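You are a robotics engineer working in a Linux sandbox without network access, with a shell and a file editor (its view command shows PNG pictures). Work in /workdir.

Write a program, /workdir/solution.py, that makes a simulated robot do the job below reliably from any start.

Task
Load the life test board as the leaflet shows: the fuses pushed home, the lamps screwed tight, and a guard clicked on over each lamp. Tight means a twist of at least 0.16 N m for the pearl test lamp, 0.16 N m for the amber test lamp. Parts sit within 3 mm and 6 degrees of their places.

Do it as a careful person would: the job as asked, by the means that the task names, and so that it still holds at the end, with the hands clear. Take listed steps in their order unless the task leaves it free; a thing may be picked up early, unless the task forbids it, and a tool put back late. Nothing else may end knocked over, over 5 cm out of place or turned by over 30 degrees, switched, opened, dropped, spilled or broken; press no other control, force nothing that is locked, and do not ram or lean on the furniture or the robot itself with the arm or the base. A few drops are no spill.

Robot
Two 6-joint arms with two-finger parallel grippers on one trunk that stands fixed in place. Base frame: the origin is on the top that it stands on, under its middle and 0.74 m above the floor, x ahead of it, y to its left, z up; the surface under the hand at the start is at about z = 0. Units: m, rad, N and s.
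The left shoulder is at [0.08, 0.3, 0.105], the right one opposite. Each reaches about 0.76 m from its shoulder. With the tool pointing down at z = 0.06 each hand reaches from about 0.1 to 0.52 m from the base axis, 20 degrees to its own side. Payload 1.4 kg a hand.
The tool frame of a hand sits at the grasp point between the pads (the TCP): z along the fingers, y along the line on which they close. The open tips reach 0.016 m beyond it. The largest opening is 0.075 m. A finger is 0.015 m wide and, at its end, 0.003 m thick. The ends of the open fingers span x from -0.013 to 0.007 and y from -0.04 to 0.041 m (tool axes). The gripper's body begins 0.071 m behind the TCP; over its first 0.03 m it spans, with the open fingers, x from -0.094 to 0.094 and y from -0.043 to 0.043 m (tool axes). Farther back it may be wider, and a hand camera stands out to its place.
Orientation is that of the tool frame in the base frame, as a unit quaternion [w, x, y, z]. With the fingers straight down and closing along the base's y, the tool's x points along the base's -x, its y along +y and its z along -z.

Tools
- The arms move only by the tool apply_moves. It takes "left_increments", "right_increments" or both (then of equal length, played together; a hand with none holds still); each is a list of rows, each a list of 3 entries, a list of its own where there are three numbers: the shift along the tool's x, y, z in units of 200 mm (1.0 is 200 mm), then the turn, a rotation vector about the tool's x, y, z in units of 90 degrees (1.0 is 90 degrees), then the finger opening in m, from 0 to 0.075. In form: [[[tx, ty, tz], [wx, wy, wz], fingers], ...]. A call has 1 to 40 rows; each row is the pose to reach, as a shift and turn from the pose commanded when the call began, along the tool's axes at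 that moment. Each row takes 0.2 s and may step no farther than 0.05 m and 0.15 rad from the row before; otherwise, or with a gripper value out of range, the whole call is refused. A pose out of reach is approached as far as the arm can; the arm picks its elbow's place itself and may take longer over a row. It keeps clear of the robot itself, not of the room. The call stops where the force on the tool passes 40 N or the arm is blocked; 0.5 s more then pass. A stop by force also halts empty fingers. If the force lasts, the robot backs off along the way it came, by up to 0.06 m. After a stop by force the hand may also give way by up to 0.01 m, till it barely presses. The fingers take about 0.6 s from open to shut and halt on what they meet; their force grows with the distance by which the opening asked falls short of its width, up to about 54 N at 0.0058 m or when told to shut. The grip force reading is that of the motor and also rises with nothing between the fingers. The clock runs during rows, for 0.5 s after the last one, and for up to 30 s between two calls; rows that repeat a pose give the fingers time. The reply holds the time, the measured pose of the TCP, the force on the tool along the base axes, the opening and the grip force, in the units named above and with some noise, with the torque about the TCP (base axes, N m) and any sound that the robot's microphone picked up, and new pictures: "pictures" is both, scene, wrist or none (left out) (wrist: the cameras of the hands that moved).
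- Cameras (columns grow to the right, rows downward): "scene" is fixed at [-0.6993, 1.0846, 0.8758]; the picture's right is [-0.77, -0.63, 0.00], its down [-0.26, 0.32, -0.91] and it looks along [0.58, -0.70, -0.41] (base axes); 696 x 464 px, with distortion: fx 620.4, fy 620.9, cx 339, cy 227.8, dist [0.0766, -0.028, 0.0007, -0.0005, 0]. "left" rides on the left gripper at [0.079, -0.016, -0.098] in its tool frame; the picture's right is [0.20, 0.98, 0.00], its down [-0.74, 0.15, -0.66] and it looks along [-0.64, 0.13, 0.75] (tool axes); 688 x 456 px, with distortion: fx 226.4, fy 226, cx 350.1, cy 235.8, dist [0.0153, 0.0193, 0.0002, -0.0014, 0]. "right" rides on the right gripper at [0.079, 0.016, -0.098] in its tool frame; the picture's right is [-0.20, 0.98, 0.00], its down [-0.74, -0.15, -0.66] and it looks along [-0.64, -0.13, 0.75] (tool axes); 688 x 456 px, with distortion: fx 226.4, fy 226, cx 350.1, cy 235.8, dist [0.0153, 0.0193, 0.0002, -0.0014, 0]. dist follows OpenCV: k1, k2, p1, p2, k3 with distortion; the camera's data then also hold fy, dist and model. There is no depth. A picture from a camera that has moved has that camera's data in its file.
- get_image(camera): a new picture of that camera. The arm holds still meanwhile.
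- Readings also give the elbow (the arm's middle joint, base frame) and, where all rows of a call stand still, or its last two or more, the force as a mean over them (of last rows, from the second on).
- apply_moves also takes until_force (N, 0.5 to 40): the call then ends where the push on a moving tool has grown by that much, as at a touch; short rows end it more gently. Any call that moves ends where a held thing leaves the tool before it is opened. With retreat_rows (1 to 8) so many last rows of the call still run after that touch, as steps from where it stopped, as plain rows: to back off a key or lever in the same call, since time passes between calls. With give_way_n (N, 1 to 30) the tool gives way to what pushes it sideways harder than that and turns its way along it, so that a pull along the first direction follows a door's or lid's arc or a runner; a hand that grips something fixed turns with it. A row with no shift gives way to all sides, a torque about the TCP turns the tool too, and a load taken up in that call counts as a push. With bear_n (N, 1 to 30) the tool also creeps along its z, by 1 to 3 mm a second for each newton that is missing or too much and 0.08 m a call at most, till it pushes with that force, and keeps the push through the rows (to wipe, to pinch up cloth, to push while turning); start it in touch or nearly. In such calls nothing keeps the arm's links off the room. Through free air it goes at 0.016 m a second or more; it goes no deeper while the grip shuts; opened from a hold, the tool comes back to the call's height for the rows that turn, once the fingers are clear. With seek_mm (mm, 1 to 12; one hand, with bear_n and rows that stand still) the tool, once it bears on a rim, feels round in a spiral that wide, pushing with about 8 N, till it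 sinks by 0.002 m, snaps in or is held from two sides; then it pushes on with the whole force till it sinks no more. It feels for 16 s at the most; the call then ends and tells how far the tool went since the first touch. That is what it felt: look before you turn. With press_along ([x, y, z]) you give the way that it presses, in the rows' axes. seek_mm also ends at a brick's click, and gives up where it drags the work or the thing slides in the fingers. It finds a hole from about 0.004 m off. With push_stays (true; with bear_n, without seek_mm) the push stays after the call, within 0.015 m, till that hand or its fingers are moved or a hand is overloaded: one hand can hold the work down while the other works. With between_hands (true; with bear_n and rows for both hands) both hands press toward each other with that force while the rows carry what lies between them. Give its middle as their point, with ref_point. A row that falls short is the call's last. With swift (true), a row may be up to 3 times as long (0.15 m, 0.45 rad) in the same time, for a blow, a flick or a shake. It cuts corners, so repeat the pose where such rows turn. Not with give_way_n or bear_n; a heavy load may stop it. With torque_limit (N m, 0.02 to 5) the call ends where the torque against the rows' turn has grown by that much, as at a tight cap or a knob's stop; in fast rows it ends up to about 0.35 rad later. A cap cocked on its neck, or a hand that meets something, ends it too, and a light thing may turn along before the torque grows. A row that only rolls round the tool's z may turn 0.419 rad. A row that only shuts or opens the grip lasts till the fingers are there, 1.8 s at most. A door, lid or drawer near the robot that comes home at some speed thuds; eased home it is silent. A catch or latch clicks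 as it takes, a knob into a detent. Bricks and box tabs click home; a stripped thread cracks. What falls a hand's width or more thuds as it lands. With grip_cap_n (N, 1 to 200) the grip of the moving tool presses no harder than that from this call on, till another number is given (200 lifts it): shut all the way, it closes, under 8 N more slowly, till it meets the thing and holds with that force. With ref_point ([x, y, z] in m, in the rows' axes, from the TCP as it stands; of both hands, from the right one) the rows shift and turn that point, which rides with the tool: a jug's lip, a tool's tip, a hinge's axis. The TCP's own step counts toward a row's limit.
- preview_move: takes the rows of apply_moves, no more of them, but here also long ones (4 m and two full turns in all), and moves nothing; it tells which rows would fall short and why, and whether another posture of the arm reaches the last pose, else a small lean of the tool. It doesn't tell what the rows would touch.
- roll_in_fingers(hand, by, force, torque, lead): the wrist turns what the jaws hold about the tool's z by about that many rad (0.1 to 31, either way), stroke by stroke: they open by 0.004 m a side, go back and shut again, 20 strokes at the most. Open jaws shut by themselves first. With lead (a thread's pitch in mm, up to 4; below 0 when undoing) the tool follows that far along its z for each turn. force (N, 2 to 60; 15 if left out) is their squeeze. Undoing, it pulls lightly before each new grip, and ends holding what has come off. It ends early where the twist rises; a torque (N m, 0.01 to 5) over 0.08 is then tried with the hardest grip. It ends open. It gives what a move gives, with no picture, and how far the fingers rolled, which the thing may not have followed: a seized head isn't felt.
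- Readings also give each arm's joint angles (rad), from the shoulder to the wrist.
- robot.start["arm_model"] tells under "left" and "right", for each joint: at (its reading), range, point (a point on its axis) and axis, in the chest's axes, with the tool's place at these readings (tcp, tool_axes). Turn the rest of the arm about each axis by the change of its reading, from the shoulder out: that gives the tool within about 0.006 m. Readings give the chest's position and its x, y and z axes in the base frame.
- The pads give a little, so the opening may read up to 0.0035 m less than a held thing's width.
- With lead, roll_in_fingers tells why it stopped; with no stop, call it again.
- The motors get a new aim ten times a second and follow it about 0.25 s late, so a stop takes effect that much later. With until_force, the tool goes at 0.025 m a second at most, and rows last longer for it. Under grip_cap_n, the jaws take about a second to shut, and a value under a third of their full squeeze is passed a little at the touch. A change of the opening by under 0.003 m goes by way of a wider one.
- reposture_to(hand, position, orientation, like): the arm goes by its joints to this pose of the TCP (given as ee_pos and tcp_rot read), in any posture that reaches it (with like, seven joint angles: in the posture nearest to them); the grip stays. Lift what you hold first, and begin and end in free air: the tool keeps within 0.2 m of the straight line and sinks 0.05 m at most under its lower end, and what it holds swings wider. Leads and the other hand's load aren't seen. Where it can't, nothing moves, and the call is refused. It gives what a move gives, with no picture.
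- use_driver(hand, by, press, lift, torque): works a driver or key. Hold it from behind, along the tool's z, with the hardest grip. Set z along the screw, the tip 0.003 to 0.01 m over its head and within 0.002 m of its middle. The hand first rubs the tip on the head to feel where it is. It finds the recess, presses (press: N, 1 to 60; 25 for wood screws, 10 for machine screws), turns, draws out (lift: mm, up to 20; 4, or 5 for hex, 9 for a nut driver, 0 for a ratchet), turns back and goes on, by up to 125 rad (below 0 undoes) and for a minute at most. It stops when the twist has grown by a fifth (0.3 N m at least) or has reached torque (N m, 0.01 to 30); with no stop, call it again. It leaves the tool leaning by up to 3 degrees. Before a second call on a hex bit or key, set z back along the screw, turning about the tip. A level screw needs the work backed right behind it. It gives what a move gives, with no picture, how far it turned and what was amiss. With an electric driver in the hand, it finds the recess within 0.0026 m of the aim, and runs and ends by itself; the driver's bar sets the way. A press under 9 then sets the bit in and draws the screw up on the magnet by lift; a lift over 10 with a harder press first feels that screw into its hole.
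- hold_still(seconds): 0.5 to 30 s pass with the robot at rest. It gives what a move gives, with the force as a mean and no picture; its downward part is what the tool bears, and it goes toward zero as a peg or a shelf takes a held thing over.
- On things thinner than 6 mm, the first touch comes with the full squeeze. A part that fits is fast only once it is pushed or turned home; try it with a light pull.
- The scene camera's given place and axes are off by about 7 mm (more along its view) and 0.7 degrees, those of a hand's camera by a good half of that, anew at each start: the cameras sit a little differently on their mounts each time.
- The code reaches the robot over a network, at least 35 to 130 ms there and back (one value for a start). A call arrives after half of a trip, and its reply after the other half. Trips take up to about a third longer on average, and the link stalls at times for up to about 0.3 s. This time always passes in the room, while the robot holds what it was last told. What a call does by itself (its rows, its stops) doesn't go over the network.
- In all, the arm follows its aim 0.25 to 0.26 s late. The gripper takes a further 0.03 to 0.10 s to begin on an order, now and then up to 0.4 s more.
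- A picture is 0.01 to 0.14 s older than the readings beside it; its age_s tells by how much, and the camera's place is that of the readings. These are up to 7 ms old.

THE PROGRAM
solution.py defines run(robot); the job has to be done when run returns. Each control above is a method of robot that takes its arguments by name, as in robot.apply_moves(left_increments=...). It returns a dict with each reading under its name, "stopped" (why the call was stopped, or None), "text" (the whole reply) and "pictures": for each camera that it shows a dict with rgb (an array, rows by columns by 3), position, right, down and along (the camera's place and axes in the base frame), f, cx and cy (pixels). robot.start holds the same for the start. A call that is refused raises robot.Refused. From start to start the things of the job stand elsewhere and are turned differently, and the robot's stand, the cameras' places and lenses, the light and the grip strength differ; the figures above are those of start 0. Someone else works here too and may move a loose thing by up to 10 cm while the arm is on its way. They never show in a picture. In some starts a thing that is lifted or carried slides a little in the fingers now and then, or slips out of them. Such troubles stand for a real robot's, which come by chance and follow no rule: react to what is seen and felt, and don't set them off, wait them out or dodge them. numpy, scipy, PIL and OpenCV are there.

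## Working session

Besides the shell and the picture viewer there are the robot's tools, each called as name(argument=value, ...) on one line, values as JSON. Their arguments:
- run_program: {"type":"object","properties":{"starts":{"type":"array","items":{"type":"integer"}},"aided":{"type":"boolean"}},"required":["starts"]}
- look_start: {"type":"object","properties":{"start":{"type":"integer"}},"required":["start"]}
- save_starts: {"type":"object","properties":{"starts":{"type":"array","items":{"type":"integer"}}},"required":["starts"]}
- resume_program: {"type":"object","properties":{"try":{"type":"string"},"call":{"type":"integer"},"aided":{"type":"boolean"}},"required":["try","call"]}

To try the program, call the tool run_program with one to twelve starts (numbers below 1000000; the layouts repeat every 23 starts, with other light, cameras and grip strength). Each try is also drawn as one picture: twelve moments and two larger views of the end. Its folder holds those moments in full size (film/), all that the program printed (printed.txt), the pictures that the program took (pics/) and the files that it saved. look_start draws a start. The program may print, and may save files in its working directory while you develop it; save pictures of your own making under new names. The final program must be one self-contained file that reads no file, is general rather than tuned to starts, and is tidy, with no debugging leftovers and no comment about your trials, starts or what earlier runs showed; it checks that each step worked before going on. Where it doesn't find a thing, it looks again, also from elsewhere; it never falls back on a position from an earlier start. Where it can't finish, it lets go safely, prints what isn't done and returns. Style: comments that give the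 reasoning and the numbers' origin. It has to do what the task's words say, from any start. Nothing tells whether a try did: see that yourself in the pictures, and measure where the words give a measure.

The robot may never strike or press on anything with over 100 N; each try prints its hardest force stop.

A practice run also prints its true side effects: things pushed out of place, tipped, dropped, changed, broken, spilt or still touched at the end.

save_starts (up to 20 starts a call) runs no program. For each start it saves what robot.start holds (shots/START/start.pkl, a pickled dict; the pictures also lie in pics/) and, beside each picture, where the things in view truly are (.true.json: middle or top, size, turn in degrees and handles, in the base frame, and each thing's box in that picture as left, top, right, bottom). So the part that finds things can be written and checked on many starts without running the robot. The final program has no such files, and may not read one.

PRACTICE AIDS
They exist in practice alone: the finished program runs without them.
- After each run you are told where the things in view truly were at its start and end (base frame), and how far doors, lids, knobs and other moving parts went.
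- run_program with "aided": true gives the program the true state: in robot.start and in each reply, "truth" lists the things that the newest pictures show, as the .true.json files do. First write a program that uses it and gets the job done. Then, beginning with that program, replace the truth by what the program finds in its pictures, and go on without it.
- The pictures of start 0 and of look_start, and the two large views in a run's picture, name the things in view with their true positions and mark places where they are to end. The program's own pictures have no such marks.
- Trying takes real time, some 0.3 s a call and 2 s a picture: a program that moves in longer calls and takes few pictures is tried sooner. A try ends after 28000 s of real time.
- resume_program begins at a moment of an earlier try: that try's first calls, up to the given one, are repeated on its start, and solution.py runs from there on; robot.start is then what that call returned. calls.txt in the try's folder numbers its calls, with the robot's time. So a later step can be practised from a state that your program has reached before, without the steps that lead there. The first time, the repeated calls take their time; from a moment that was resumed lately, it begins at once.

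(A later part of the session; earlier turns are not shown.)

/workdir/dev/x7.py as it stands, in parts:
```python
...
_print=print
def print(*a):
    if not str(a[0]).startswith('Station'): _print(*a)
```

```bash
cd /workdir && cat src/i_run.py
```

```text
# ---------------------------------------------------------------- the job

STEPS = 30           # that one part may take, mishaps included; two or three do as a rule
HEADROOM = 0.012     # a part arrives this much higher than it needs, in case it slid in the fingers
TOUCH = 4            # N, to be sure that a part rests on its seat before it is let go
CATCH = 0.008        # a part that stays this high has not found its hole; the shallowest is 12 mm deep
TIGHT = 0.16         # N m, as the task asks
FIRM = TIGHT + 0.25  # the reading that proves it: the wrist's own friction adds up to 0.15 N m
# Tries at finding a hole, in mm along and across the camera's line of sight; along it is less sure.
SEARCH = ((0, 0), (0, 0), (2, 0), (-2, 0), (0, 1.5), (0, -1.5), (4, 0), (-4, 0))


class Job:
    def __init__(self, robot):
        self.bench = Bench(robot)
        self.spot = None          # where the part in the hand is to go
        self.misses = 0           # how often it has failed to get there
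        self.attempt = None       # the arm and posture last aimed at, to be shunned after a mishap
        self.troubled = False     # a step broke off, so that a hand may be anywhere
        self.searching = False    # a part has gone astray
        self.dead_ends = 0        # how often there was no way to serve the station

    # -- single steps

    def lose(self, part, how):
        if part in self.bench.parts:
            self.bench.parts.remove(part)
        self.searching = bool(self.bench.missing())
        raise Mishap(f"the {part} {how}")

    def approach(self, arm, part, grasp):
        """Bring the open fingers round a part, looking from just above it and again from there."""
        bench, planned = self.bench, part.grip_point
        self.attempt = arm, arm.joints(part.pose @ grasp)
        bench.travel(arm, bench.space(arm).way_out(part.pose @ grasp)[-1], part.opening(grasp))
        picture = bench.look(arm)
        for kind in KINDS:
            if bench.loose(kind) and not part.fallen:
                bench.take_stock([picture], kind)
        if part not in bench.parts or not bench.locate(part, picture):
            self.lose(part, "is not where it was")
        if norm(part.grip_point - planned) > 0.015:
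            raise Mishap(f"the {part} has moved")
        arm.follow(bench.space(arm).way_out(part.pose @ grasp)[::-1], pace=0.015)
        before = part.grip_point
        if not bench.locate(part, bench.look(arm)) or norm(part.grip_point - before) > 0.008:
            raise Mishap(f"the {part} does not show between the fingers")
        arm.settle(part.pose @ grasp, tolerance=0.001, height=0.8)

    def shut_on(self, arm, part, grasp):
        arm.grip(0, grip_cap_n=part.SQUEEZE)
        note("   gripped", arm.opening, arm.force, arm.torque * 100)  #D
        if arm.opening < part.width(grasp) / 3:
            self.lose(part, "is not between the fingers")
        # At this squeeze the pads give by 1 to 2 mm.
        if not -0.0028 < arm.opening - part.width(grasp) < 0.002:
            raise Mishap(f"the fingers did not close on the {part}")

    def pick(self, arm, part, grasp):
        bench = self.bench
        self.approach(arm, part, grasp)
        self.shut_on(arm, part, grasp)
        if part.rack() and part in bench.loose(type(part)) and not part.waiting:
            bench.vacated.append((type(part), part.pose))
        x, _, z = apply(inv(arm.tool), part.grip_point) - apply(inv(grasp), part.GRIP_Z * UP)
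        arm.held, part.station = part, None
        arm.hold = arm.taken = shift(x, 0, z) @ inv(grasp)
        self.lift(arm, part.rise)
        note("   lifted", x * 1e3, z * 1e3, arm.opening, arm.force)  #D

    def lift(self, arm, rise):
        heights = np.linspace(0, rise, int(rise / 0.007) + 2)[1:]
        arm.follow(arm.joints_leaning(shift(0, 0, heights) @ arm.tool, arm.hold[:3, 3]), pace=0.01)

    def feel_hold(self, arm):
        """The fingers shut when a part slips out of them."""
        part = arm.held
        if arm.opening < part.width(inv(arm.hold)) / 3:
            note("DROP", part, arm.tool[:3, 3] * 1e3)  #D
            arm.held = None
            self.lose(part, "slipped out of the fingers")

    def check_hold(self, arm):
        """Make sure that the part is still in the hand, and measure how it lies there."""
        self.feel_hold(arm)
        if not self.bench.measure_hold(arm, self.bench.look(arm)):
            raise Mishap(f"the {arm.held} does not show in the hand")

    def turns_at(self, arm, spot):
        """The poses that the held part may take at a spot, and what each costs."""
        part, grasp = arm.held, inv(arm.hold)
        targets = spot.pose @ turn("z", part.YAWS if part.ROUND else np.zeros(1))
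        return targets, self.bench.space(arm).access(targets @ grasp, part.opening(grasp), spot.rise)

    def best_turn(self, arm, spot):
        while True:
            targets, costs = self.turns_at(arm, spot)
            if np.isinf(costs.min()):
                raise Mishap(f"the {arm.held} lies too awkwardly in the hand")
            if self.bench.space(arm).admits(targets[costs.argmin()] @ inv(arm.hold), spot.rise):
                return targets[costs.argmin()]

    def insert(self, arm, spot, target):
        """Line the held part up over its target, lower it and push it home; tells whether it went in."""
        part, above = arm.held, shift(0, 0, spot.rise) @ target

        def height():
            return (arm.tool @ arm.hold)[2, 3] - target[2, 3]

        arm.move(above @ inv(arm.hold), pace=0.006)
        self.check_hold(arm)
        arm.settle(above @ inv(arm.hold), arm.hold[:3, 3])
        clicks = arm.clicks
        arm.move(target @ inv(arm.hold), pace=0.004 if spot.rise < 0.05 else 0.008, free=False)
        miss = difference(arm.tool @ arm.hold, target)  #D
        note("   lowered", miss[:3] * 1e3, miss[3:] / DEG, arm.force)  #D
        if height() > CATCH:
            self.bench.look(arm)  #D
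            return False
        if not (spot.final and part.SNAPS):
            arm.press(TOUCH, arm.hold[:3, 3])
            note("   touched", height() * 1e3, arm.force)  #D
            return -0.003 < height() < 0.005
        for force in (part.PUSH, 1.5 * part.PUSH):
            arm.press(force, arm.hold[:3, 3])
            note("   pressed", height() * 1e3, arm.force, arm.clicks - clicks)  #D
            if arm.clicks > clicks:
                return True
        # With no click, a light pull tells: 10 mm of the soft arm's give are some 7 N.
        arm.move(shift(0, 0, 0.01) @ arm.tool, free=False)
        note("   pulled", height() * 1e3, arm.force)  #D
        return height() < 0.003

    def place(self, arm, spot):
        """Bring the held part to a spot, and let go once it is in."""
        part, target = arm.held, self.best_turn(arm, spot)
        self.attempt = arm, arm.joints(target @ inv(arm.hold))
        high = shift(0, 0, spot.rise + HEADROOM) @ target @ inv(arm.hold)
        self.bench.travel(arm, arm.joints_leaning(high, arm.hold[:3, 3]))
        self.check_hold(arm)
        sight = unit(((arm.tool @ arm.hold)[:3, 3] - (arm.tool @ MOUNT[arm.hand])[:3, 3]) * [1, 1, 0])
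        offsets = np.array(SEARCH) / 1000 @ [sight, np.cross(UP, sight)]
        if not any(self.insert(arm, spot, shift(*offset) @ target) for offset in offsets):
            raise Mishap(f"the {part} did not go in")
        arm.grip(part.opening(inv(arm.hold)))
        arm.held = None
        part.pose, part.rise, part.station = spot.pose, spot.rise, spot.station
        part.waiting = not spot.final
        self.withdraw(arm)
        if not self.bench.locate(part, self.bench.look(arm), 0.004):
            self.lose(part, "does not show where it was set")
        # Its seat centres a part; one picture measures it only to some 4 mm.
        part.done = spot.final and part.SNAPS and norm(part.pose[:3, 3] - spot.pose[:3, 3]) < 0.008

    def withdraw(self, arm):
        arm.follow(self.bench.space(arm).way_out(arm.tool)[1:], pace=0.015)

    def stroke(self, arm, lamp, yaws):
        """Turn the gripped lamp, following its thread down; tells whether it has become tight."""
        start = lamp.pose
        to_go = (start[2, 3] - self.bench.seat(Lamp, lamp.station)[2, 3] + lamp.THREAD) / lamp.LEAD
        # A stop takes effect 0.25 s late, so the wrist slows down where the seat may come.
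        slow = np.clip(to_go - 2.5, 0, yaws[0] - yaws[-1])
        angles = np.r_[np.arange(0, slow, 0.13), np.arange(slow, yaws[0] - yaws[-1] + 0.01, 0.08)][1:]
        path = shift(0, 0, -lamp.LEAD * angles) @ start @ lamp.grasp(yaws[0] - angles, 0)
        reply = arm.follow(arm.joints(path), free=False, torque_limit=TIGHT)
        turned = (yaws[0] - yaw_of(inv(start) @ arm.tool) + 0.5) % (2 * np.pi) - 0.5
        lamp.pose = shift(0, 0, -lamp.LEAD * turned) @ start
        note("   stroke", round(turned, 2), round(to_go, 1), arm.torque, arm.force)  #D
        if reply["stopped"]:
            # The wrist springs back after a stop, so the last twist is given step by step.
            for _ in range(8):
                arm.send([arm.aim + [0, 0, 0, 0, 0, 0.025]] * 2)
                note("   twist", round(yaw_of(arm.tool) / DEG, 1), round(arm.twist, 2))  #D
                if arm.twist > FIRM:
                    return to_go - turned < 8     # else it has jammed high up on its thread
        return False

    def tighten(self, lamp):
        """Screw a lamp in, stroke by stroke, till the wrist feels the twist."""
        arm, yaws = plan_strokes(self.bench, lamp)
        grasps = lamp.grasp(yaws, 0)
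        self.approach(arm, lamp, grasps[0])
        for _ in range(8):
            self.shut_on(arm, lamp, grasps[0])
            lamp.done = self.stroke(arm, lamp, yaws)
            arm.grip(lamp.opening(None))
            if lamp.done:
                break
            back = arm.joints(lamp.pose @ grasps[::-1])
            arm.follow(back[back[:, 5] < max(arm.q[5], back[-1, 5] + 0.01)])
            arm.settle(lamp.pose @ grasps[0], tolerance=0.0014)
        else:
            raise Mishap(f"the {lamp} does not get tight")
        self.withdraw(arm)
        self.bench.locate(lamp, self.bench.look(arm), 0.004)

    def fetch(self, kind, station):
        """Take up the part that is to move next; a fallen one comes first, for it may be in the way."""
        bench, there = self.bench, self.bench.part_at(kind, station)
        fallen = [part for part in bench.parts if part.fallen and isinstance(part, kind)]
        parts = [part for part in bench.parts if part.colour == kind.COLOURS[station] and not part.done and not part.fallen]
        leg = cheapest(plan_rescue(bench, part, station) for part in fallen)
        if np.isinf(leg.cost) and parts:
            leg = plan_transfer(bench, kind, station, [there] if there else parts)
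        if np.isinf(leg.cost):
            self.searching, self.dead_ends = True, self.dead_ends + 1
            raise Mishap(f"no {kind(kind.COLOURS[station], None)} is known that a hand can bring")
        note("PLAN", station + 1, leg.arm.hand, leg.part, leg.part.pose[:2, 3] * 1e3, "yaw %d tilt %d" % (round(yaw_of(leg.grasp) / DEG), round(np.arctan2(-leg.grasp[2, 0], -leg.grasp[2, 2]) / DEG)), "to", leg.spot.station, leg.spot.pose[:2, 3] * 1e3, "lying" * int(tilt_of(leg.spot.pose) > 0.1), "cost %.1f" % leg.cost)  #D
        bench.park(bench.other(leg.arm))
        if bench.space(leg.arm).admits(leg.part.pose @ leg.grasp, leg.part.rise):
            self.spot, self.misses = leg.spot, 0
            self.pick(leg.arm, leg.part, leg.grasp)

    # -- after a mishap

    def divert(self, arm, station):
        """Choose the easiest spot for setting the held part down, so that it can be gripped anew."""
        for spots in (resting_spots(self.bench, type(arm.held), station), lying_spots(self.bench, arm.held)):
            costs = [self.turns_at(arm, spot)[1].min() for spot in spots]
            if min(costs, default=np.inf) < np.inf:
                self.spot = spots[np.argmin(costs)]
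                note("DIVERT", self.spot.station, self.spot.pose[:3, 3] * 1e3)  #D
                return

    def tidy_up(self, station):
        """Get the hands into free air, and see to it that the next try is not the same as the last."""
        if self.attempt:
            self.attempt[0].shunned.append((self.attempt[1], 1.5))
            self.attempt = None
        for arm in self.bench.arms:
            if arm.held:
                arm.send([arm.aim] * 3)     # time for the fingers to shut if they have become empty
                self.feel_hold(arm)
                for site in (arm.held, self.spot):
                    x, y, z = site.pose[:3, 3] - (arm.tool @ arm.hold)[:3, 3]
                    if np.hypot(x, y) < 0.03 and z + site.rise > 0.004:
                        self.lift(arm, z + site.rise)
                self.misses += 1
                if self.misses >= 3:
                    self.divert(arm, station)
            elif arm.tool[2, 3] < 0.16:
                if arm.fingers == 0:
                    arm.grip(min(arm.opening + 0.015, WIDE_OPEN))
                self.withdraw(arm)
        self.troubled = False

    # -- the whole of it

    def step(self, kind, station):
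        """Do the next thing on the way to having a part of this kind fast at the station."""
        bench, there = self.bench, self.bench.part_at(kind, station)
        carrier = next((arm for arm in bench.arms if arm.held), None)
        try:
            if self.troubled:
                self.tidy_up(station)
            elif carrier:
                self.place(carrier, self.spot)
            elif self.searching:
                bench.survey()
                self.searching = False
            elif there and kind is Lamp:
                self.tighten(there)
            else:
                self.fetch(kind, station)
        except Mishap as mishap:
            note("MISHAP", mishap)  #D
            print(f"Station {station + 1}: {mishap}.")
            self.troubled = True

    def load(self, kind):
        """Serve all stations, twice over if need be; tells whether all are done.

        Those farthest from the parts come first, while other seats are still free to pass a part on.
        """
        bench = self.bench
        home = bench.homes.get(kind, np.zeros(3))
        for station in 2 * sorted(STATIONS, key=lambda n: -norm(bench.seat(kind, n)[:3, 3] - home)):
            self.dead_ends = 0
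            for _ in range(STEPS):
                there = bench.part_at(kind, station)
                if self.dead_ends > 1 or (there and (there.done or there.colour != kind.COLOURS[station])):
                    break
                self.step(kind, station)
        return all(bench.is_done(kind, station) for station in STATIONS)

    def finish(self):
        """Set down what is still in a hand, take both hands away and tell what is not done."""
        bench = self.bench
        for arm in bench.arms:
            try:
                if arm.held:
                    self.let_go(arm)
                elif self.troubled:
                    self.tidy_up(None)
                bench.park(arm)
            except Mishap as mishap:
                print(f"While finishing: {mishap}.")
        for kind, station in product(KINDS, STATIONS):
            if not bench.is_done(kind, station):
                print(f"Not done: the {kind.name} at station {station + 1}.")

    def let_go(self, arm):
        """Lower the held part onto the bare mat, however it lies in the hand, and open the fingers."""
        bench, part = self.bench, arm.held
        for place in mat_places(bench, 0.06, lambda place: abs(norm(place - arm.foot) - 0.27), 1):
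            x, y, _ = place - arm.foot
            tool = shift(*place) @ turn("z", np.arctan2(y, x)) @ DOWN
            depth = max([0.018] + [apply(arm.hold, z * UP)[2] + radius for z, radius in part.BALLS])
            bench.travel(arm, arm.joints_leaning(shift(0, 0, depth + 0.02) @ tool))
            arm.move(shift(0, 0, min(depth, arm.hold[2, 3] + 0.003) if arm.hold[2, 2] < -0.95 else depth) @ tool, free=False)
        arm.grip(part.opening(inv(arm.hold)))
        arm.held = None

    def work(self):
        bench = self.bench
        try:
            for arm in bench.arms:
                arm.relax()
            bench.survey()
        except Mishap as mishap:
            print(f"While looking round: {mishap}.")
        if bench.board is None:
            print("The board is nowhere to be seen.")
        elif all(self.load(kind) for kind in KINDS):      # in the leaflet's order, each kind in full
            print("The board is loaded.")
        self.finish()


def run(robot):
    Job(robot).work()
```

```bash
cd /workdir && python3 - <<'E'
s=open('dev/x7.py').read()
s=s.replace("def print(*a):\n    if not str(a[0]).startswith('Station'): _print(*a)","def print(*a,**k):\n    if k or not a or not str(a[0]).startswith('Station'): _print(*a,**k)")
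open('dev/x7.py','w').write(s)
E
cat dev/rec.py; dev/mk.sh x7.py; cat src/g_bench.py src/h_job.py
```

```text
import pickle as _pk, time as _tm, traceback as _tb
_LOG=[]; _TXT=open('trace.txt','w'); _NOTES=[]
np.set_printoptions(precision=1,suppress=True,linewidth=220)
def note(*a):
    print('[%d %.0fs]'%(len(_LOG)-1,_T[0]),*a,file=_TXT,flush=True)
def keep(name,obj,n=None):
    if name: _NOTES.append((n or len(_LOG)-1,name,obj))
    return len(_LOG)-1
_T=[0]
def truth(bench,part,T):
    tr=[t for t in _LOG[-1][2].get('truth') or [] if t['name'].endswith(part.name)]
    if not tr: return ''
    W=shift(.3,round(bench.board[1,3]*20)/20,0)@inv(bench.board)@T
    c=apply(W,[0,0,{'fuse':.018,'lamp':.044,'guard':.057}[part.name]])
    t=min(tr,key=lambda t:norm(c-t['centre']))
    return 'TRUE %s err %s tilt %d/%.1f yaw %d/%.1f'%(t['centre'],((c-t['centre'])*1e3).round(1),t['tilt'],tilt_of(W)/DEG,t['yaw']+90,yaw_of(W)/DEG)
class _Rec:
    def __init__(s,r): s._r=r; s.start=r.start; s.Refused=r.Refused; _LOG.append(('start',{},_small(r.start)))
    def __getattr__(s,n):
        def f(**kw):
            r=getattr(s._r,n)(**kw); _LOG.append((n,kw,_small(r))); _T[0]=r.get('time_s',_T[0])
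            ex={k:v for k,v in r.items() if not k.startswith(('left_','right_','chest','left joints allow','right joints allow')) and k not in('text','time_s','pictures','truth','taken') and v is not None}
            if ex: note('   <%s>'%n,ex)
            return r
        return f
def _small(r):
    r=dict(r)
    if r.get('pictures'): r['pictures']={c:{**p,'rgb':cv2.imencode('.png',np.asarray(p['rgb'],np.uint8))[1]} for c,p in r['pictures'].items()}
    return r
_run=run
def run(robot):
    try: _run(_Rec(robot))
    except Exception: note(_tb.format_exc()); print(_tb.format_exc()[-600:])
    finally: _pk.dump((_LOG,_NOTES),open('log2.pkl','wb'))
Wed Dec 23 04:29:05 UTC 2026
# ---------------------------------------------------------------- what is known of the bench

# Looks round the bench: azimuth from the arm's foot, distance, and roll (degrees, towards the arm's
# own side). The first five cover all that is within reach, around the gripper's blind sector.
FIRST_LOOKS = ((50, 0.17, -100), (30, 0.2, 25), (20, 0.17, 0), (-50, 0.17, 25), (-60, 0.26, 25))
MORE_LOOKS = ((60, 0.17, 50), (50, 0.17, -50), (0, 0.26, 0), (-60, 0.26, -75), (-60, 0.17, 100))
PARKING = (75, 0.27, 0)     # so far out that the upper arm leans away from the other hand
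LEAST_AGREEMENT = 0.48      # for a stray part; chance outlines among other things agree by up to 0.4


class Bench:
    """Finds board and parts, and keeps both arms calibrated against the board."""

    def __init__(self, robot):
        readings = dict(robot.start)
        self.arms = [Arm(robot, hand, readings) for hand in HANDS]
        self.board = None
        self.parts = []
        self.homes = {}       # the middle of each kind's parts as they were laid out
        self.racks = []       # solids of the fuse strip and the lamp block
        self.leaflet = []     # and that of the leaflet
        self.vacated = []     # (kind, pose) of the places in them from which parts were taken
        self.bare_mat = []    # places with room for a guard
        self.first_pictures = []

    def seat(self, kind, station):
        return self.board @ shift(kind.SEAT[0], STATION_Y[station], kind.SEAT[1])

    def part_at(self, kind, station):
        return next((part for part in self.parts if isinstance(part, kind) and part.station == station), None)

    def is_done(self, kind, station):
        part = self.part_at(kind, station)
        return part is not None and part.done

    def stations_with(self, kind):
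        return {part.station for part in self.parts if isinstance(part, kind)} - {None}

    def loose(self, kind):
        """The parts that stand neither on the board nor are in a hand."""
        held = [arm.held for arm in self.arms]
        return [part for part in self.parts if isinstance(part, kind) and part.station is None
                and part not in held and not part.fallen]

    def missing(self):
        """Kind and colour of the parts whose whereabouts are not known."""
        known = [part.colour for part in self.parts]
        return [(kind, colour) for kind in KINDS for colour in sorted(set(kind.COLOURS))
                if known.count(colour) < kind.COLOURS.count(colour)]

    def other(self, arm):
        return self.arms[arm is self.arms[0]]

    def space(self, arm, without=None):
        """The room of one arm while the other is parked."""
        # The arms' own feet, and the camera pole with its foot between them.
        solids = [solid(shift(*each.foot), 0, 0.105, radius=0.045) for each in self.arms]
        pole = (self.arms[0].foot + self.arms[1].foot) / 2 - [arm.chain.foot[0], 0, 0]
        solids += [solid(shift(*pole), 0, 0.03, radius=0.055), solid(shift(*pole), 0, 0.6, radius=0.035)]
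        other = self.other(arm)
        corners = apply(other.calibration.base(), other.chain.corners(self.lookout(other, *PARKING)))
        solids += [rod(a, b, 0.07) for a, b in zip(corners, corners[1:])]
        if self.board is not None:
            solids.append(solid(self.board, 0, BOARD_TOP, *BOARD_HALF))
            for y in STATION_Y:
                solids.append(solid(self.board @ shift(BASE_X, y, 0), 0, BASE_TOP, BASE_HALF, BASE_HALF))
                solids.append(solid(self.board @ shift(HOLDER_X, y, 0), 0, HOLDER_TOP, 0.018, 0.018))
        for part in self.parts:
            if part is not without and part is not arm.held:
                solids += part.solids()
        return Space(arm, solids + self.racks + self.leaflet)

    # -- calibration

    def learn_mount(self, arm, picture):
        """The fingers are in every picture; they tell where the camera sits on the hand."""
        calibration = arm.calibration

        def fit_with(place, spread):
            starts = np.zeros((1, 6)) if calibration.finger_views else 0.004 * np.vstack([np.eye(3, 6), -np.eye(3, 6)])
            fit = max((Fit(picture, lambda eye: finger_edges(arm.hand, picture.opening), place, spread,
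                           (4, 3, 2) if calibration.finger_views else (12, 8, 5, 3, 2), start, 0 * picture.hidden)
                       for start in starts), key=lambda f: f.score)
            note("   fingers", arm.hand, fit.count, round(fit.share, 2), fit.x[:3] * 1e3)  #D
            return fit if fit.share > 0.6 else None

        if calibration.learn(lambda x: inv(calibration.mount(x)), fit_with):
            calibration.finger_views += 1

    def learn_pose(self, arm, picture, found=None):
        """Calibrate the arm against the board; found is a fit of it from a search of the picture."""
        calibration = arm.calibration
        arm.orient(picture)
        covered, hidden = [self.stations_with(kind) for kind in KINDS], picture.hidden.copy()
        for part in self.parts:
            if part is arm.held:
                part.cover(picture, hidden, arm.tool @ arm.hold)
            elif part.station is not None:
                part.cover(picture, hidden, part.pose)

        def fit_with(place, spread):
            sure = calibration.board_views >= 6
            start = difference(found.pose, place(np.zeros(6))) if found else None
            fit = Fit(picture, lambda eye: board_edges(eye, *covered), place, spread,
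                      (5, 4, 3, 2) if sure or found else (10, 8, 5, 3, 2), start, hidden)
            self.last = fit.count, round(fit.share, 2)  #D
            return fit if fit.count >= 30 and fit.share > (0.5 if sure else 0.6) else None

        before = calibration.tool(picture.q, picture.heading)  #D
        if calibration.learn(lambda x: inv(calibration.tool(picture.q, picture.heading, x) @ calibration.mount(x))
                             @ self.board, fit_with):
            calibration.board_views += 1
        arm.orient(picture)
        d = difference(calibration.tool(picture.q, picture.heading), before)  #D
        note("   board", arm.hand, self.last, d[:3] * 1e3, d[3:] / DEG)  #D

    def look(self, arm):
        picture = arm.picture()
        self.learn_pose(arm, picture)
        keep("look", dict(hand=arm.hand, pose=picture.pose, tool=arm.tool, opening=arm.opening, board=self.board, held=arm.held and (arm.held.name, arm.held.colour, arm.hold), parts=[(p.name, p.colour, p.pose, p.station) for p in self.parts]))  #D
        return picture

    def calibrate(self, arm, pictures):
        """Begin with the picture that shows most of the board; that one also fixes the frame."""
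        for picture in pictures[:max(0, 4 - arm.calibration.finger_views)]:
            self.learn_mount(arm, picture)
        first = None
        if not arm.calibration.board_views:
            fits = []
            for picture in pictures:
                arm.orient(picture)
                fit = find_board(picture)
                if fit and fit.share > 0.7 and fit.count > 100:
                    fits.append((fit, picture))
            if not fits:
                return
            fit, first = max(fits, key=lambda pair: pair[0].score)
            if self.board is None:
                # Level the board about the camera, whose place is better known than its lean.
                seen = first.pose @ fit.pose
                level = turn("z", yaw_of(seen))
                x, y, _ = first.pose[:3, 3] - apply(level, inv(fit.pose)[:3, 3])
                self.board = shift(x, y, 0) @ level
            self.learn_pose(arm, first, fit)
        for picture in sorted(pictures, key=lambda p: norm(p.pose[:3, 3] - self.board[:3, 3])):
            if picture is not first:
                self.learn_pose(arm, picture)

    # -- the loose parts

    def is_on_board(self, point):
        return (np.abs(apply(inv(self.board), point)[:2]) < BOARD_HALF).all()

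    def take_stock(self, pictures, kind):
        """Bring the loose parts of a kind up to date: someone may have moved them."""
        fallen = [part.grip_point for part in self.parts if part.fallen and isinstance(part, kind)]
        seen = [part for picture in pictures for part in find_parts(picture, kind) if not self.is_on_board(part.grip_point)
                and all(norm((part.grip_point - point)[:2]) > 0.035 for point in fallen)]
        if seen and kind not in self.homes:
            places, evidence = np.array([part.grip_point for part in seen]), np.array([part.evidence for part in seen])
            together = max((evidence * (norm(places - place) < kind.RANGE) for place in places), key=sum)
            self.homes[kind] = together @ places / together.sum()
        known, confirmed = self.loose(kind), []
        for sight in sorted(seen, key=lambda part: -part.quality):
            if norm(sight.grip_point - self.homes[kind]) > kind.RANGE:
                continue
            part = next((part for part in known + confirmed if part.colour == sight.colour
                         and norm(part.grip_point - sight.grip_point) < 0.025), sight)
            if part not in confirmed:
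                confirmed.append(part)
                if sight.quality > 0.3 * part.quality:
                    part.pose, part.quality = sight.pose, sight.quality
            if part is not sight:
                part.evidence += sight.evidence
        unseen = [part for part in known if part not in confirmed
                  and not any(part.is_gone(picture) for picture in pictures)]
        self.parts = [part for part in self.parts if part not in known]
        # There are no more parts than the board takes; the best attested ones count.
        for part in sorted(confirmed + unseen, key=lambda part: -min(part.evidence, 1 if part in confirmed else 0.4)):
            if sum(other.colour == part.colour for other in self.parts) < kind.COLOURS.count(part.colour):
                self.parts.append(part)
                if part not in known:
                    self.racks += part.rack()
        for part in self.parts:  #D
            if isinstance(part, kind) and part in confirmed and part not in known: note("   NEW", part, part.pose[:2, 3] * 1e3, round(part.evidence, 2))  #D
        for part in known:  #D
            if part not in self.parts: note("   GONE", part, part.pose[:2, 3] * 1e3, round(part.evidence, 2), part in unseen)  #D

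    def locate(self, part, picture, height_spread=0.0015):
        """Measure a part from close by; tells whether it is there.

        One on the board stands where its seat has it, even if its outline fades into what lies behind.
        """
        lean = 0.04 if part.fallen else 0.01
        fit = part.fit(picture, part.pose, [0.005, 0.005, height_spread, lean, lean, 0.1], (10, 6, 4, 3, 2),
                       picture.hidden_between, part.fallen)
        note("   locate", part, fit.count, round(fit.share, 2), fit.x[:3] * 1e3, fit.x[3:] / DEG, truth(self, part, picture.pose @ fit.pose))  #D
        shown = fit.count >= part.FEWEST_POINTS and fit.share > part.LEAST_SHARE
        if shown:
            part.pose = picture.pose @ fit.pose if part.fallen else part.upright(picture.pose @ fit.pose)
        return shown or (part.station is not None and not part.is_gone(picture))

    def measure_hold(self, arm, picture):
        """Measure how the part lies in the hand; tells whether it is there.

        Between the pads it can only slide along them or swing about the line on which they close.
        """
        part, camera = arm.held, inv(arm.calibration.mount())
        centre = apply(arm.taken, part.GRIP_Z * UP)

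        def fit_with(spread, reaches, start=None):
            return Fit(picture, lambda eye: part.edges(eye, True), lambda x: camera @ about(centre, twist(x)) @ arm.taken,
                       spread, reaches, start, picture.hidden_between)

        fit = fit_with([0.001, 0.0005, 0.001, part.WOBBLE, 0.03, part.WOBBLE], (5, 3, 2))
        if fit.share < 0.8:
            spread = [0.006, 0.0007, 0.006, 2 * part.WOBBLE, 0.25, 2 * part.WOBBLE]
            slid = max((fit_with(spread, (10, 7, 4, 3, 2), [x, 0, z, 0, swing, 0])
                        for x, z in ((0, 0), (0, 0.007), (0.006, 0.003), (-0.006, 0.003))
                        for swing in (0, 0.2, -0.2)), key=lambda f: f.score)
            note("   slid?", fit.count, round(fit.share, 2), round(fit.score, 1), "|", slid.count, round(slid.share, 2), round(slid.score, 1))  #D
            if slid.score > fit.score + 0.15 * slid.count and slid.share > 0.55:
                fit, arm.taken = slid, inv(camera) @ slid.pose
        note("   hold", part, fit.count, round(fit.share, 2), fit.x[:3] * 1e3, fit.x[3:] / DEG, truth(self, part, picture.pose @ fit.pose))  #D
        shown = fit.count >= 10 and fit.share > part.LEAST_SHARE
        if shown:
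            arm.hold = inv(camera) @ fit.pose
        return shown

    def map_mat(self, pictures, cell=0.005):
        """The mat is bare where some picture shows it; a part needs that for 0.05 m all round."""
        bare = white = 0
        for picture in pictures:
            places, rgb, seen = top_view(picture, 0, cell)
            bare = bare | (seen & is_colour(rgb, "green") & (norm(places - picture.pose[:3, 3]) < 0.55))
            white = white + (seen & is_colour(rgb, "pearl")) - 2 * (seen & is_colour(rgb, "green"))
        bare = cv2.morphologyEx(bare.astype(np.uint8), cv2.MORPH_CLOSE, np.ones((3, 3), np.uint8))   # guards' rings
        room = cv2.distanceTransform(bare, cv2.DIST_L2, 5) * cell
        self.bare_mat = places[::6, ::6][room[::6, ::6] > 0.05]
        behind = apply(inv(self.board), places)[..., 0] > BOARD_HALF[0]
        self.leaflet = find_leaflet(places, (white > 1) & (bare == 0) & behind, cell)

    # -- getting about and looking round

    def travel(self, arm, goal, opening=None):
        """Go to a posture by a clear way, with the other arm parked."""
        self.park(self.other(arm))
        balls = gripper_balls(max(arm.opening, opening or 0))
        if arm.held:
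            balls = np.vstack([balls, [np.r_[apply(arm.hold, z * UP), radius] for z, radius in arm.held.BALLS]])
        route = self.space(arm).route(arm.q, goal, balls)
        if route is None:
            raise Mishap(f"the {arm.hand} hand has no clear way")
        arm.follow(route, pace=0.03 if arm.held else 0.04, pause=1, fingers=opening)

    def lookout(self, arm, azimuth, distance, roll):
        """A posture 0.2 m up: clear above all parts, whatever the arm's error."""
        above = shift(*arm.chain.foot) @ turn("z", arm.side * azimuth * DEG) @ shift(distance, 0, 0.2)
        q = arm.chain.solve(above @ turn("y", -12 * DEG) @ DOWN)
        return q + [0, 0, 0, 0, 0, -arm.side * roll * DEG]

    def rise(self, arm):
        """Straight up from wherever the hand is, to the height of the lookouts."""
        tool = arm.tool
        if tool[2, 3] < 0.18:
            heights = np.linspace(0, 0.2 - tool[2, 3], 4)[1:]
            arm.follow(arm.joints_leaning(shift(0, 0, heights) @ tool, most=45 * DEG))

    def park(self, arm):
        parking = self.lookout(arm, *PARKING)
        if np.abs(arm.q - parking).max() > 0.1:
            self.rise(arm)
            arm.follow([parking])

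    def look_round(self, arm, looks):
        self.park(self.other(arm))
        self.rise(arm)
        pictures = []
        for look in looks:
            arm.follow([self.lookout(arm, *look)], fingers=WIDE_OPEN)
            pictures.append(arm.picture())
        self.calibrate(arm, pictures)
        for picture in pictures:
            arm.orient(picture)
            keep("look", dict(hand=arm.hand, pose=picture.pose, tool=picture.pose @ inv(arm.calibration.mount()), opening=picture.opening, board=self.board, held=None, tag="far", parts=[(p.name, p.colour, p.pose, p.station) for p in self.parts]), picture.n)  #D
        return pictures

    def examine(self, part, pictures):
        """Look at a stray part from three sides to see how it lies, and whether it is one at all."""
        point, kind = part.grip_point, type(part)
        arm = min(self.arms, key=lambda arm: abs(norm(point - arm.foot) - 0.25))
        x, y, _ = point - arm.foot
        above = (shift(*arm.foot) @ turn("z", np.arctan2(y, x))
                 @ shift(np.clip(np.hypot(x, y), 0.17, 0.4), 0, point[2] + np.array([0.1, 0.14, 0.18])))
        for roll in (-80, 0, 80):
            postures = arm.joints_leaning(above @ turn("z", roll * DEG) @ DOWN, most=45 * DEG)
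            for q in postures[self.space(arm).cost(postures[:, None], gripper_balls(WIDE_OPEN)) < 1][:1]:
                self.travel(arm, q, WIDE_OPEN)
                pictures = pictures + [self.look(arm)]
        agreement, T = part.search(pictures, point)
        note("   EXAMINED", part, round(agreement, 2), T is not None and (T[:3, 3] * 1e3, truth(self, part, T)))  #D
        if agreement < LEAST_AGREEMENT:
            self.parts.remove(part)
            return
        part.pose = T if tilt_of(T) > 5 * DEG else part.upright(T)
        part.waiting, part.evidence = True, 1.0
        part.rise = max(FALLEN_RISE, kind.SEAT_RISE * (self.is_on_board(T[:3, 3]) and tilt_of(T) < 45 * DEG))
        for station in set(STATIONS) - self.stations_with(kind):
            if not part.fallen and norm((T - self.seat(kind, station))[:3, 3] * [1, 1, 0.4]) < 0.005:
                part.station = station

    def find_strays(self, pictures):
        for kind, colour in self.missing():
            def is_new(point):
                return all(norm(point - part.grip_point) > 2 * kind.BLOB for part in self.parts if part.colour == colour)

            fits = [kind(colour, None).search(pictures, point)
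                    for point in filter(is_new, new_patches(pictures, self.first_pictures, kind, colour))]
            note("   strays", colour, [round(fit[0], 2) for fit in fits])  #D
            for agreement, T in sorted(fits, key=lambda fit: -fit[0])[:3]:
                part = kind(colour, T)
                if agreement > 0.7 * LEAST_AGREEMENT and (kind, colour) in self.missing() and is_new(part.grip_point):
                    self.parts.append(part)
                    self.examine(part, pictures)

    def survey(self):
        """Look round with both hands, and from other places too if something is missing."""
        pictures = []
        for looks in (FIRST_LOOKS, MORE_LOOKS):
            for arm in self.arms:
                pictures += self.look_round(arm, looks)
            if all(arm.calibration.board_views for arm in self.arms) or (looks is MORE_LOOKS and self.board is not None):
                known = list(self.parts)
                self.map_mat(pictures)
                for kind in KINDS:
                    self.take_stock(pictures, kind)
                if self.first_pictures:
                    for part in [part for part in self.parts if part not in known]:
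                        self.examine(part, pictures)
                    self.find_strays(pictures)
                if not self.missing():
                    break
        self.first_pictures = self.first_pictures or pictures


# ---------------------------------------------------------------- who takes what

RELAY_COST = 8.0     # of setting a part down on the way, in the units of Space.access

# Where a part is to go: its pose, the lift that frees it, the station if it is one, and whether it stays.
Spot = namedtuple("Spot", "pose rise station final", defaults=(None, False))
Leg = namedtuple("Leg", "cost arm part grasp spot")


def cheapest(legs):
    return min(legs, key=lambda leg: leg.cost, default=Leg(np.inf, None, None, None, None))


def dearer(leg, extra):
    return leg._replace(cost=leg.cost + extra)


def grasp_costs(bench, part, spot):
    """For each arm, what the part's grasps (tilts by yaws) cost with the part at the spot."""
    grasps = part.grasp(part.YAWS, part.tilts[:, None])
    openings = np.array([part.opening(grasp) for grasp in grasps[0]])
    costs = {arm: np.zeros(grasps.shape[:2]) + (part.tilts[:, None] / 0.6) ** 2 for arm in bench.arms}
    for arm, opening in product(bench.arms, set(openings)):
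        alike = openings == opening
        costs[arm][:, alike] += bench.space(arm, part).access(spot.pose @ grasps[:, alike], opening, spot.rise)
    return costs


def best_leg(part, take, put, spot=None):
    """The cheapest leg to a spot, given the grasp costs at both ends."""
    legs = []
    for arm in take:
        total = take[arm] + (put[arm].min(1, keepdims=True) if part.ROUND else put[arm])
        i, j = np.unravel_index(total.argmin(), total.shape)
        legs.append(Leg(total[i, j], arm, part, part.grasp(part.YAWS[j], part.tilts[i]), spot))
    return cheapest(legs)


def seat_spot(bench, kind, station, final=True):
    return Spot(bench.seat(kind, station), kind.SEAT_RISE, station, final)


def mat_places(bench, room, rank, count):
    """Places on the bare mat with that much room round them and between them, the lowest in rank first."""
    space, places = bench.space(bench.arms[0]), []
    for place in sorted(bench.bare_mat, key=rank):
        if (len(places) < count and all(norm(place - other) > room for other in places)
                and space.distance(place[None] + 0.01 * UP, np.array([room]))[0] >= FAR_ENOUGH):
            places.append(place)
    return places


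def resting_spots(bench, kind, station):
    """Where a part can wait: a guard on the mat, a fuse or lamp only in a free place of board or rack."""
    if kind is Guard:
        middle = (bench.arms[0].foot + bench.arms[1].foot) / 2 + [0.15, 0, 0]
        places = mat_places(bench, 0.035, lambda place: norm((place - middle) * [1, 2, 0]), 10)
        for arm in bench.arms:
            places += mat_places(bench, 0.07, lambda place: norm(place - arm.foot - [0.25, 0, 0]), 3)
        return [Spot(shift(*place), kind.FREE_RISE) for place in places]
    seats = [seat_spot(bench, kind, other, False) for other in STATIONS if other != station]
    holes = [Spot(T, kind.FREE_RISE) for owner, T in bench.vacated if owner is kind]
    taken = [part.pose[:2, 3] for part in bench.parts if all(part is not arm.held for arm in bench.arms)]
    return [spot for spot in seats + holes if all(norm(spot.pose[:2, 3] - place) > 0.02 for place in taken)]


def lying_spots(bench, part):
    """Where a part can be laid down with room for a slanting hand: at an easy distance, any way round."""
    places = [place for arm in bench.arms
              for place in mat_places(bench, 0.08, lambda place: abs(norm(place - arm.foot) - 0.3)
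                                      + 0.2 * norm(place - part.grip_point), 2)]
    return [Spot(part.lying(place + part.LYING[0] * UP, heading * DEG), FALLEN_RISE)
            for place in places for heading in range(0, 360, 45)]


def plan_transfer(bench, kind, station, parts):
    """The next leg of the cheapest way to bring one of the parts to the station.

    It counts in what the other parts will cost, so that none is left for a station out of its reach.
    """
    sample, seat = kind(kind.COLOURS[station], None), seat_spot(bench, kind, station)
    takes = [grasp_costs(bench, part, part) for part in parts]
    puts = [grasp_costs(bench, part, seat) for part in parts]
    others = [grasp_costs(bench, sample, seat_spot(bench, kind, other)) for other in STATIONS
              if kind.COLOURS[other] == sample.colour and other != station and not bench.is_done(kind, other)]
    later = np.array([[min(best_leg(sample, take, put).cost, 2.5 * RELAY_COST) for put in others] for take in takes])
    extras = []
    for i, part in enumerate(parts):
        rest = np.delete(later, i, 0)
        extras.append(0.8 * rest[linear_sum_assignment(rest)].sum() - RELAY_COST * part.waiting)
    choices = list(zip(parts, takes, puts, extras))
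    best = cheapest(dearer(best_leg(part, take, put, seat), extra) for part, take, put, extra in choices)
    if best.cost - extras[parts.index(best.part)] > RELAY_COST + 6:
        for spot in resting_spots(bench, kind, station):
            between = grasp_costs(bench, sample, spot)
            for part, take, put, extra in choices:
                onward = RELAY_COST + best_leg(part, between, put).cost
                best = cheapest([best, dearer(best_leg(part, take, between, spot), onward + extra)])
    return best


def plan_rescue(bench, part, station):
    """The next leg for a fallen part: to stand it up, or first to lay it where a hand can do that.

    The hand cannot get level with the bench. So it takes the part at a slant of up to 45 degrees,
    and stands it up at the slant that is left.
    """
    kind = type(part)
    spots = resting_spots(bench, kind, station)
    if kind is not Guard and kind.COLOURS[station] == part.colour and not bench.part_at(kind, station):
        spots.append(seat_spot(bench, kind, station, False))
    if not part.ROUND:
        spots += [spot._replace(pose=spot.pose @ turn("z", np.pi)) for spot in spots]
    puts = [grasp_costs(bench, part, spot) for spot in spots]

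    def stand_up(take):
        return cheapest(best_leg(part, take, put, spot) for put, spot in zip(puts, spots))

    take = grasp_costs(bench, part, part)
    best = stand_up(take)
    if best.cost > 3 * RELAY_COST:
        for spot in lying_spots(bench, part):
            between = grasp_costs(bench, part, spot)
            best = cheapest([best, dearer(best_leg(part, take, between, spot), stand_up(between).cost)])
    return best


def plan_strokes(bench, lamp):
    """The arm that can turn a lamp farthest with upright fingers, and the yaws of that stroke."""
    yaws = np.arange(270, -271, -7.5) * DEG      # a right-hand thread goes in clockwise
    low = lamp.upright(shift(0, 0, -lamp.THREAD) @ bench.seat(Lamp, lamp.station))
    strokes = []
    for arm in bench.arms:
        able = bench.space(arm, lamp).access(low @ lamp.grasp(yaws, 0), lamp.opening(None), lamp.THREAD) < 8
        runs = np.split(np.arange(len(yaws)), np.flatnonzero(np.diff(able)) + 1)
        strokes += [(arm, yaws[run]) for run in runs if able[run[0]] and len(run) > 3]
    if not strokes:
        raise Mishap(f"no hand can turn the lamp at station {lamp.station + 1}")
    return max(strokes, key=lambda stroke: len(stroke[1]) - 30 * norm(low[:3, 3] - stroke[0].foot))
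```

run_program(starts=[23], aided=true)

```text
start 23: the program ran to its end; ended at 1285 s after 606 calls; force stops 0; side effects: lt guard0 is still touched; picture: runs/020_start23/film.png
truly, at the start (base frame, m): red fuse middle [0.187, -0.103, 0.023], turned -86.0 degrees; blue fuse middle [0.193, -0.199, 0.023], turned -86.0 degrees; red fuse middle [0.19, -0.151, 0.023], turned -86.0 degrees; red fuse middle [0.197, -0.247, 0.023], turned -86.0 degrees; blue fuse middle [0.184, -0.056, 0.023], turned -86.0 degrees; pearl test lamp middle [0.395, -0.558, 0.049], turned -78.0 degrees; amber test lamp middle [0.306, -0.499, 0.049], turned -78.0 degrees; pearl test lamp middle [0.461, -0.505, 0.049], turned -78.0 degrees; pearl test lamp middle [0.322, -0.573, 0.049], turned -78.0 degrees; amber test lamp middle [0.379, -0.483, 0.049], turned -78.0 degrees; wire guard middle [0.113, 0.084, 0.057], turned -99.0 degrees; wire guard middle [0.208, 0.101, 0.057], turned -67.0 degrees; wire guard middle [0.21, 0.205, 0.057], turned -88.0 degrees; wire guard middle [0.298, 0.085, 0.057], turned -107.0 degrees; wire guard middle [0.414, 0.091, 0.057], turned -108.0 degrees; small parts crate middle [0.62, 0.28, 0.045], turned -91.0 degrees
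truly, at the end (base frame, m): red fuse middle [0.187, -0.103, 0.023], turned -86.0 degrees; blue fuse middle [0.146, -0.209, 0.007], turned -87.0 degrees; red fuse middle [0.19, -0.151, 0.023], turned -86.0 degrees; red fuse middle [0.197, -0.247, 0.023], turned -86.0 degrees; blue fuse middle [0.264, -0.36, 0.042], turned -90.0 degrees; pearl test lamp middle [0.395, -0.558, 0.049], turned -78.0 degrees; amber test lamp middle [0.324, -0.12, 0.076], turned 22.0 degrees; pearl test lamp middle [0.461, -0.505, 0.049], turned -78.0 degrees; pearl test lamp middle [0.322, -0.573, 0.049], turned -78.0 degrees; amber test lamp middle [0.379, -0.483, 0.049], turned -78.0 degrees; wire guard middle [0.324, -0.12, 0.094], turned -159.0 degrees; wire guard middle [0.208, 0.101, 0.057], turned -67.0 degrees; wire guard middle [0.21, 0.205, 0.057], turned -88.0 degrees; wire guard middle [0.298, 0.085, 0.057], turned -107.0 degrees; wire guard middle [0.414, 0.091, 0.057], turned -108.0 degrees; fuse holding strip middle [0.19, -0.151, 0.009], turned -86.0 degrees
fuse:ok+fallen lamp:ok guard:FAIL
```

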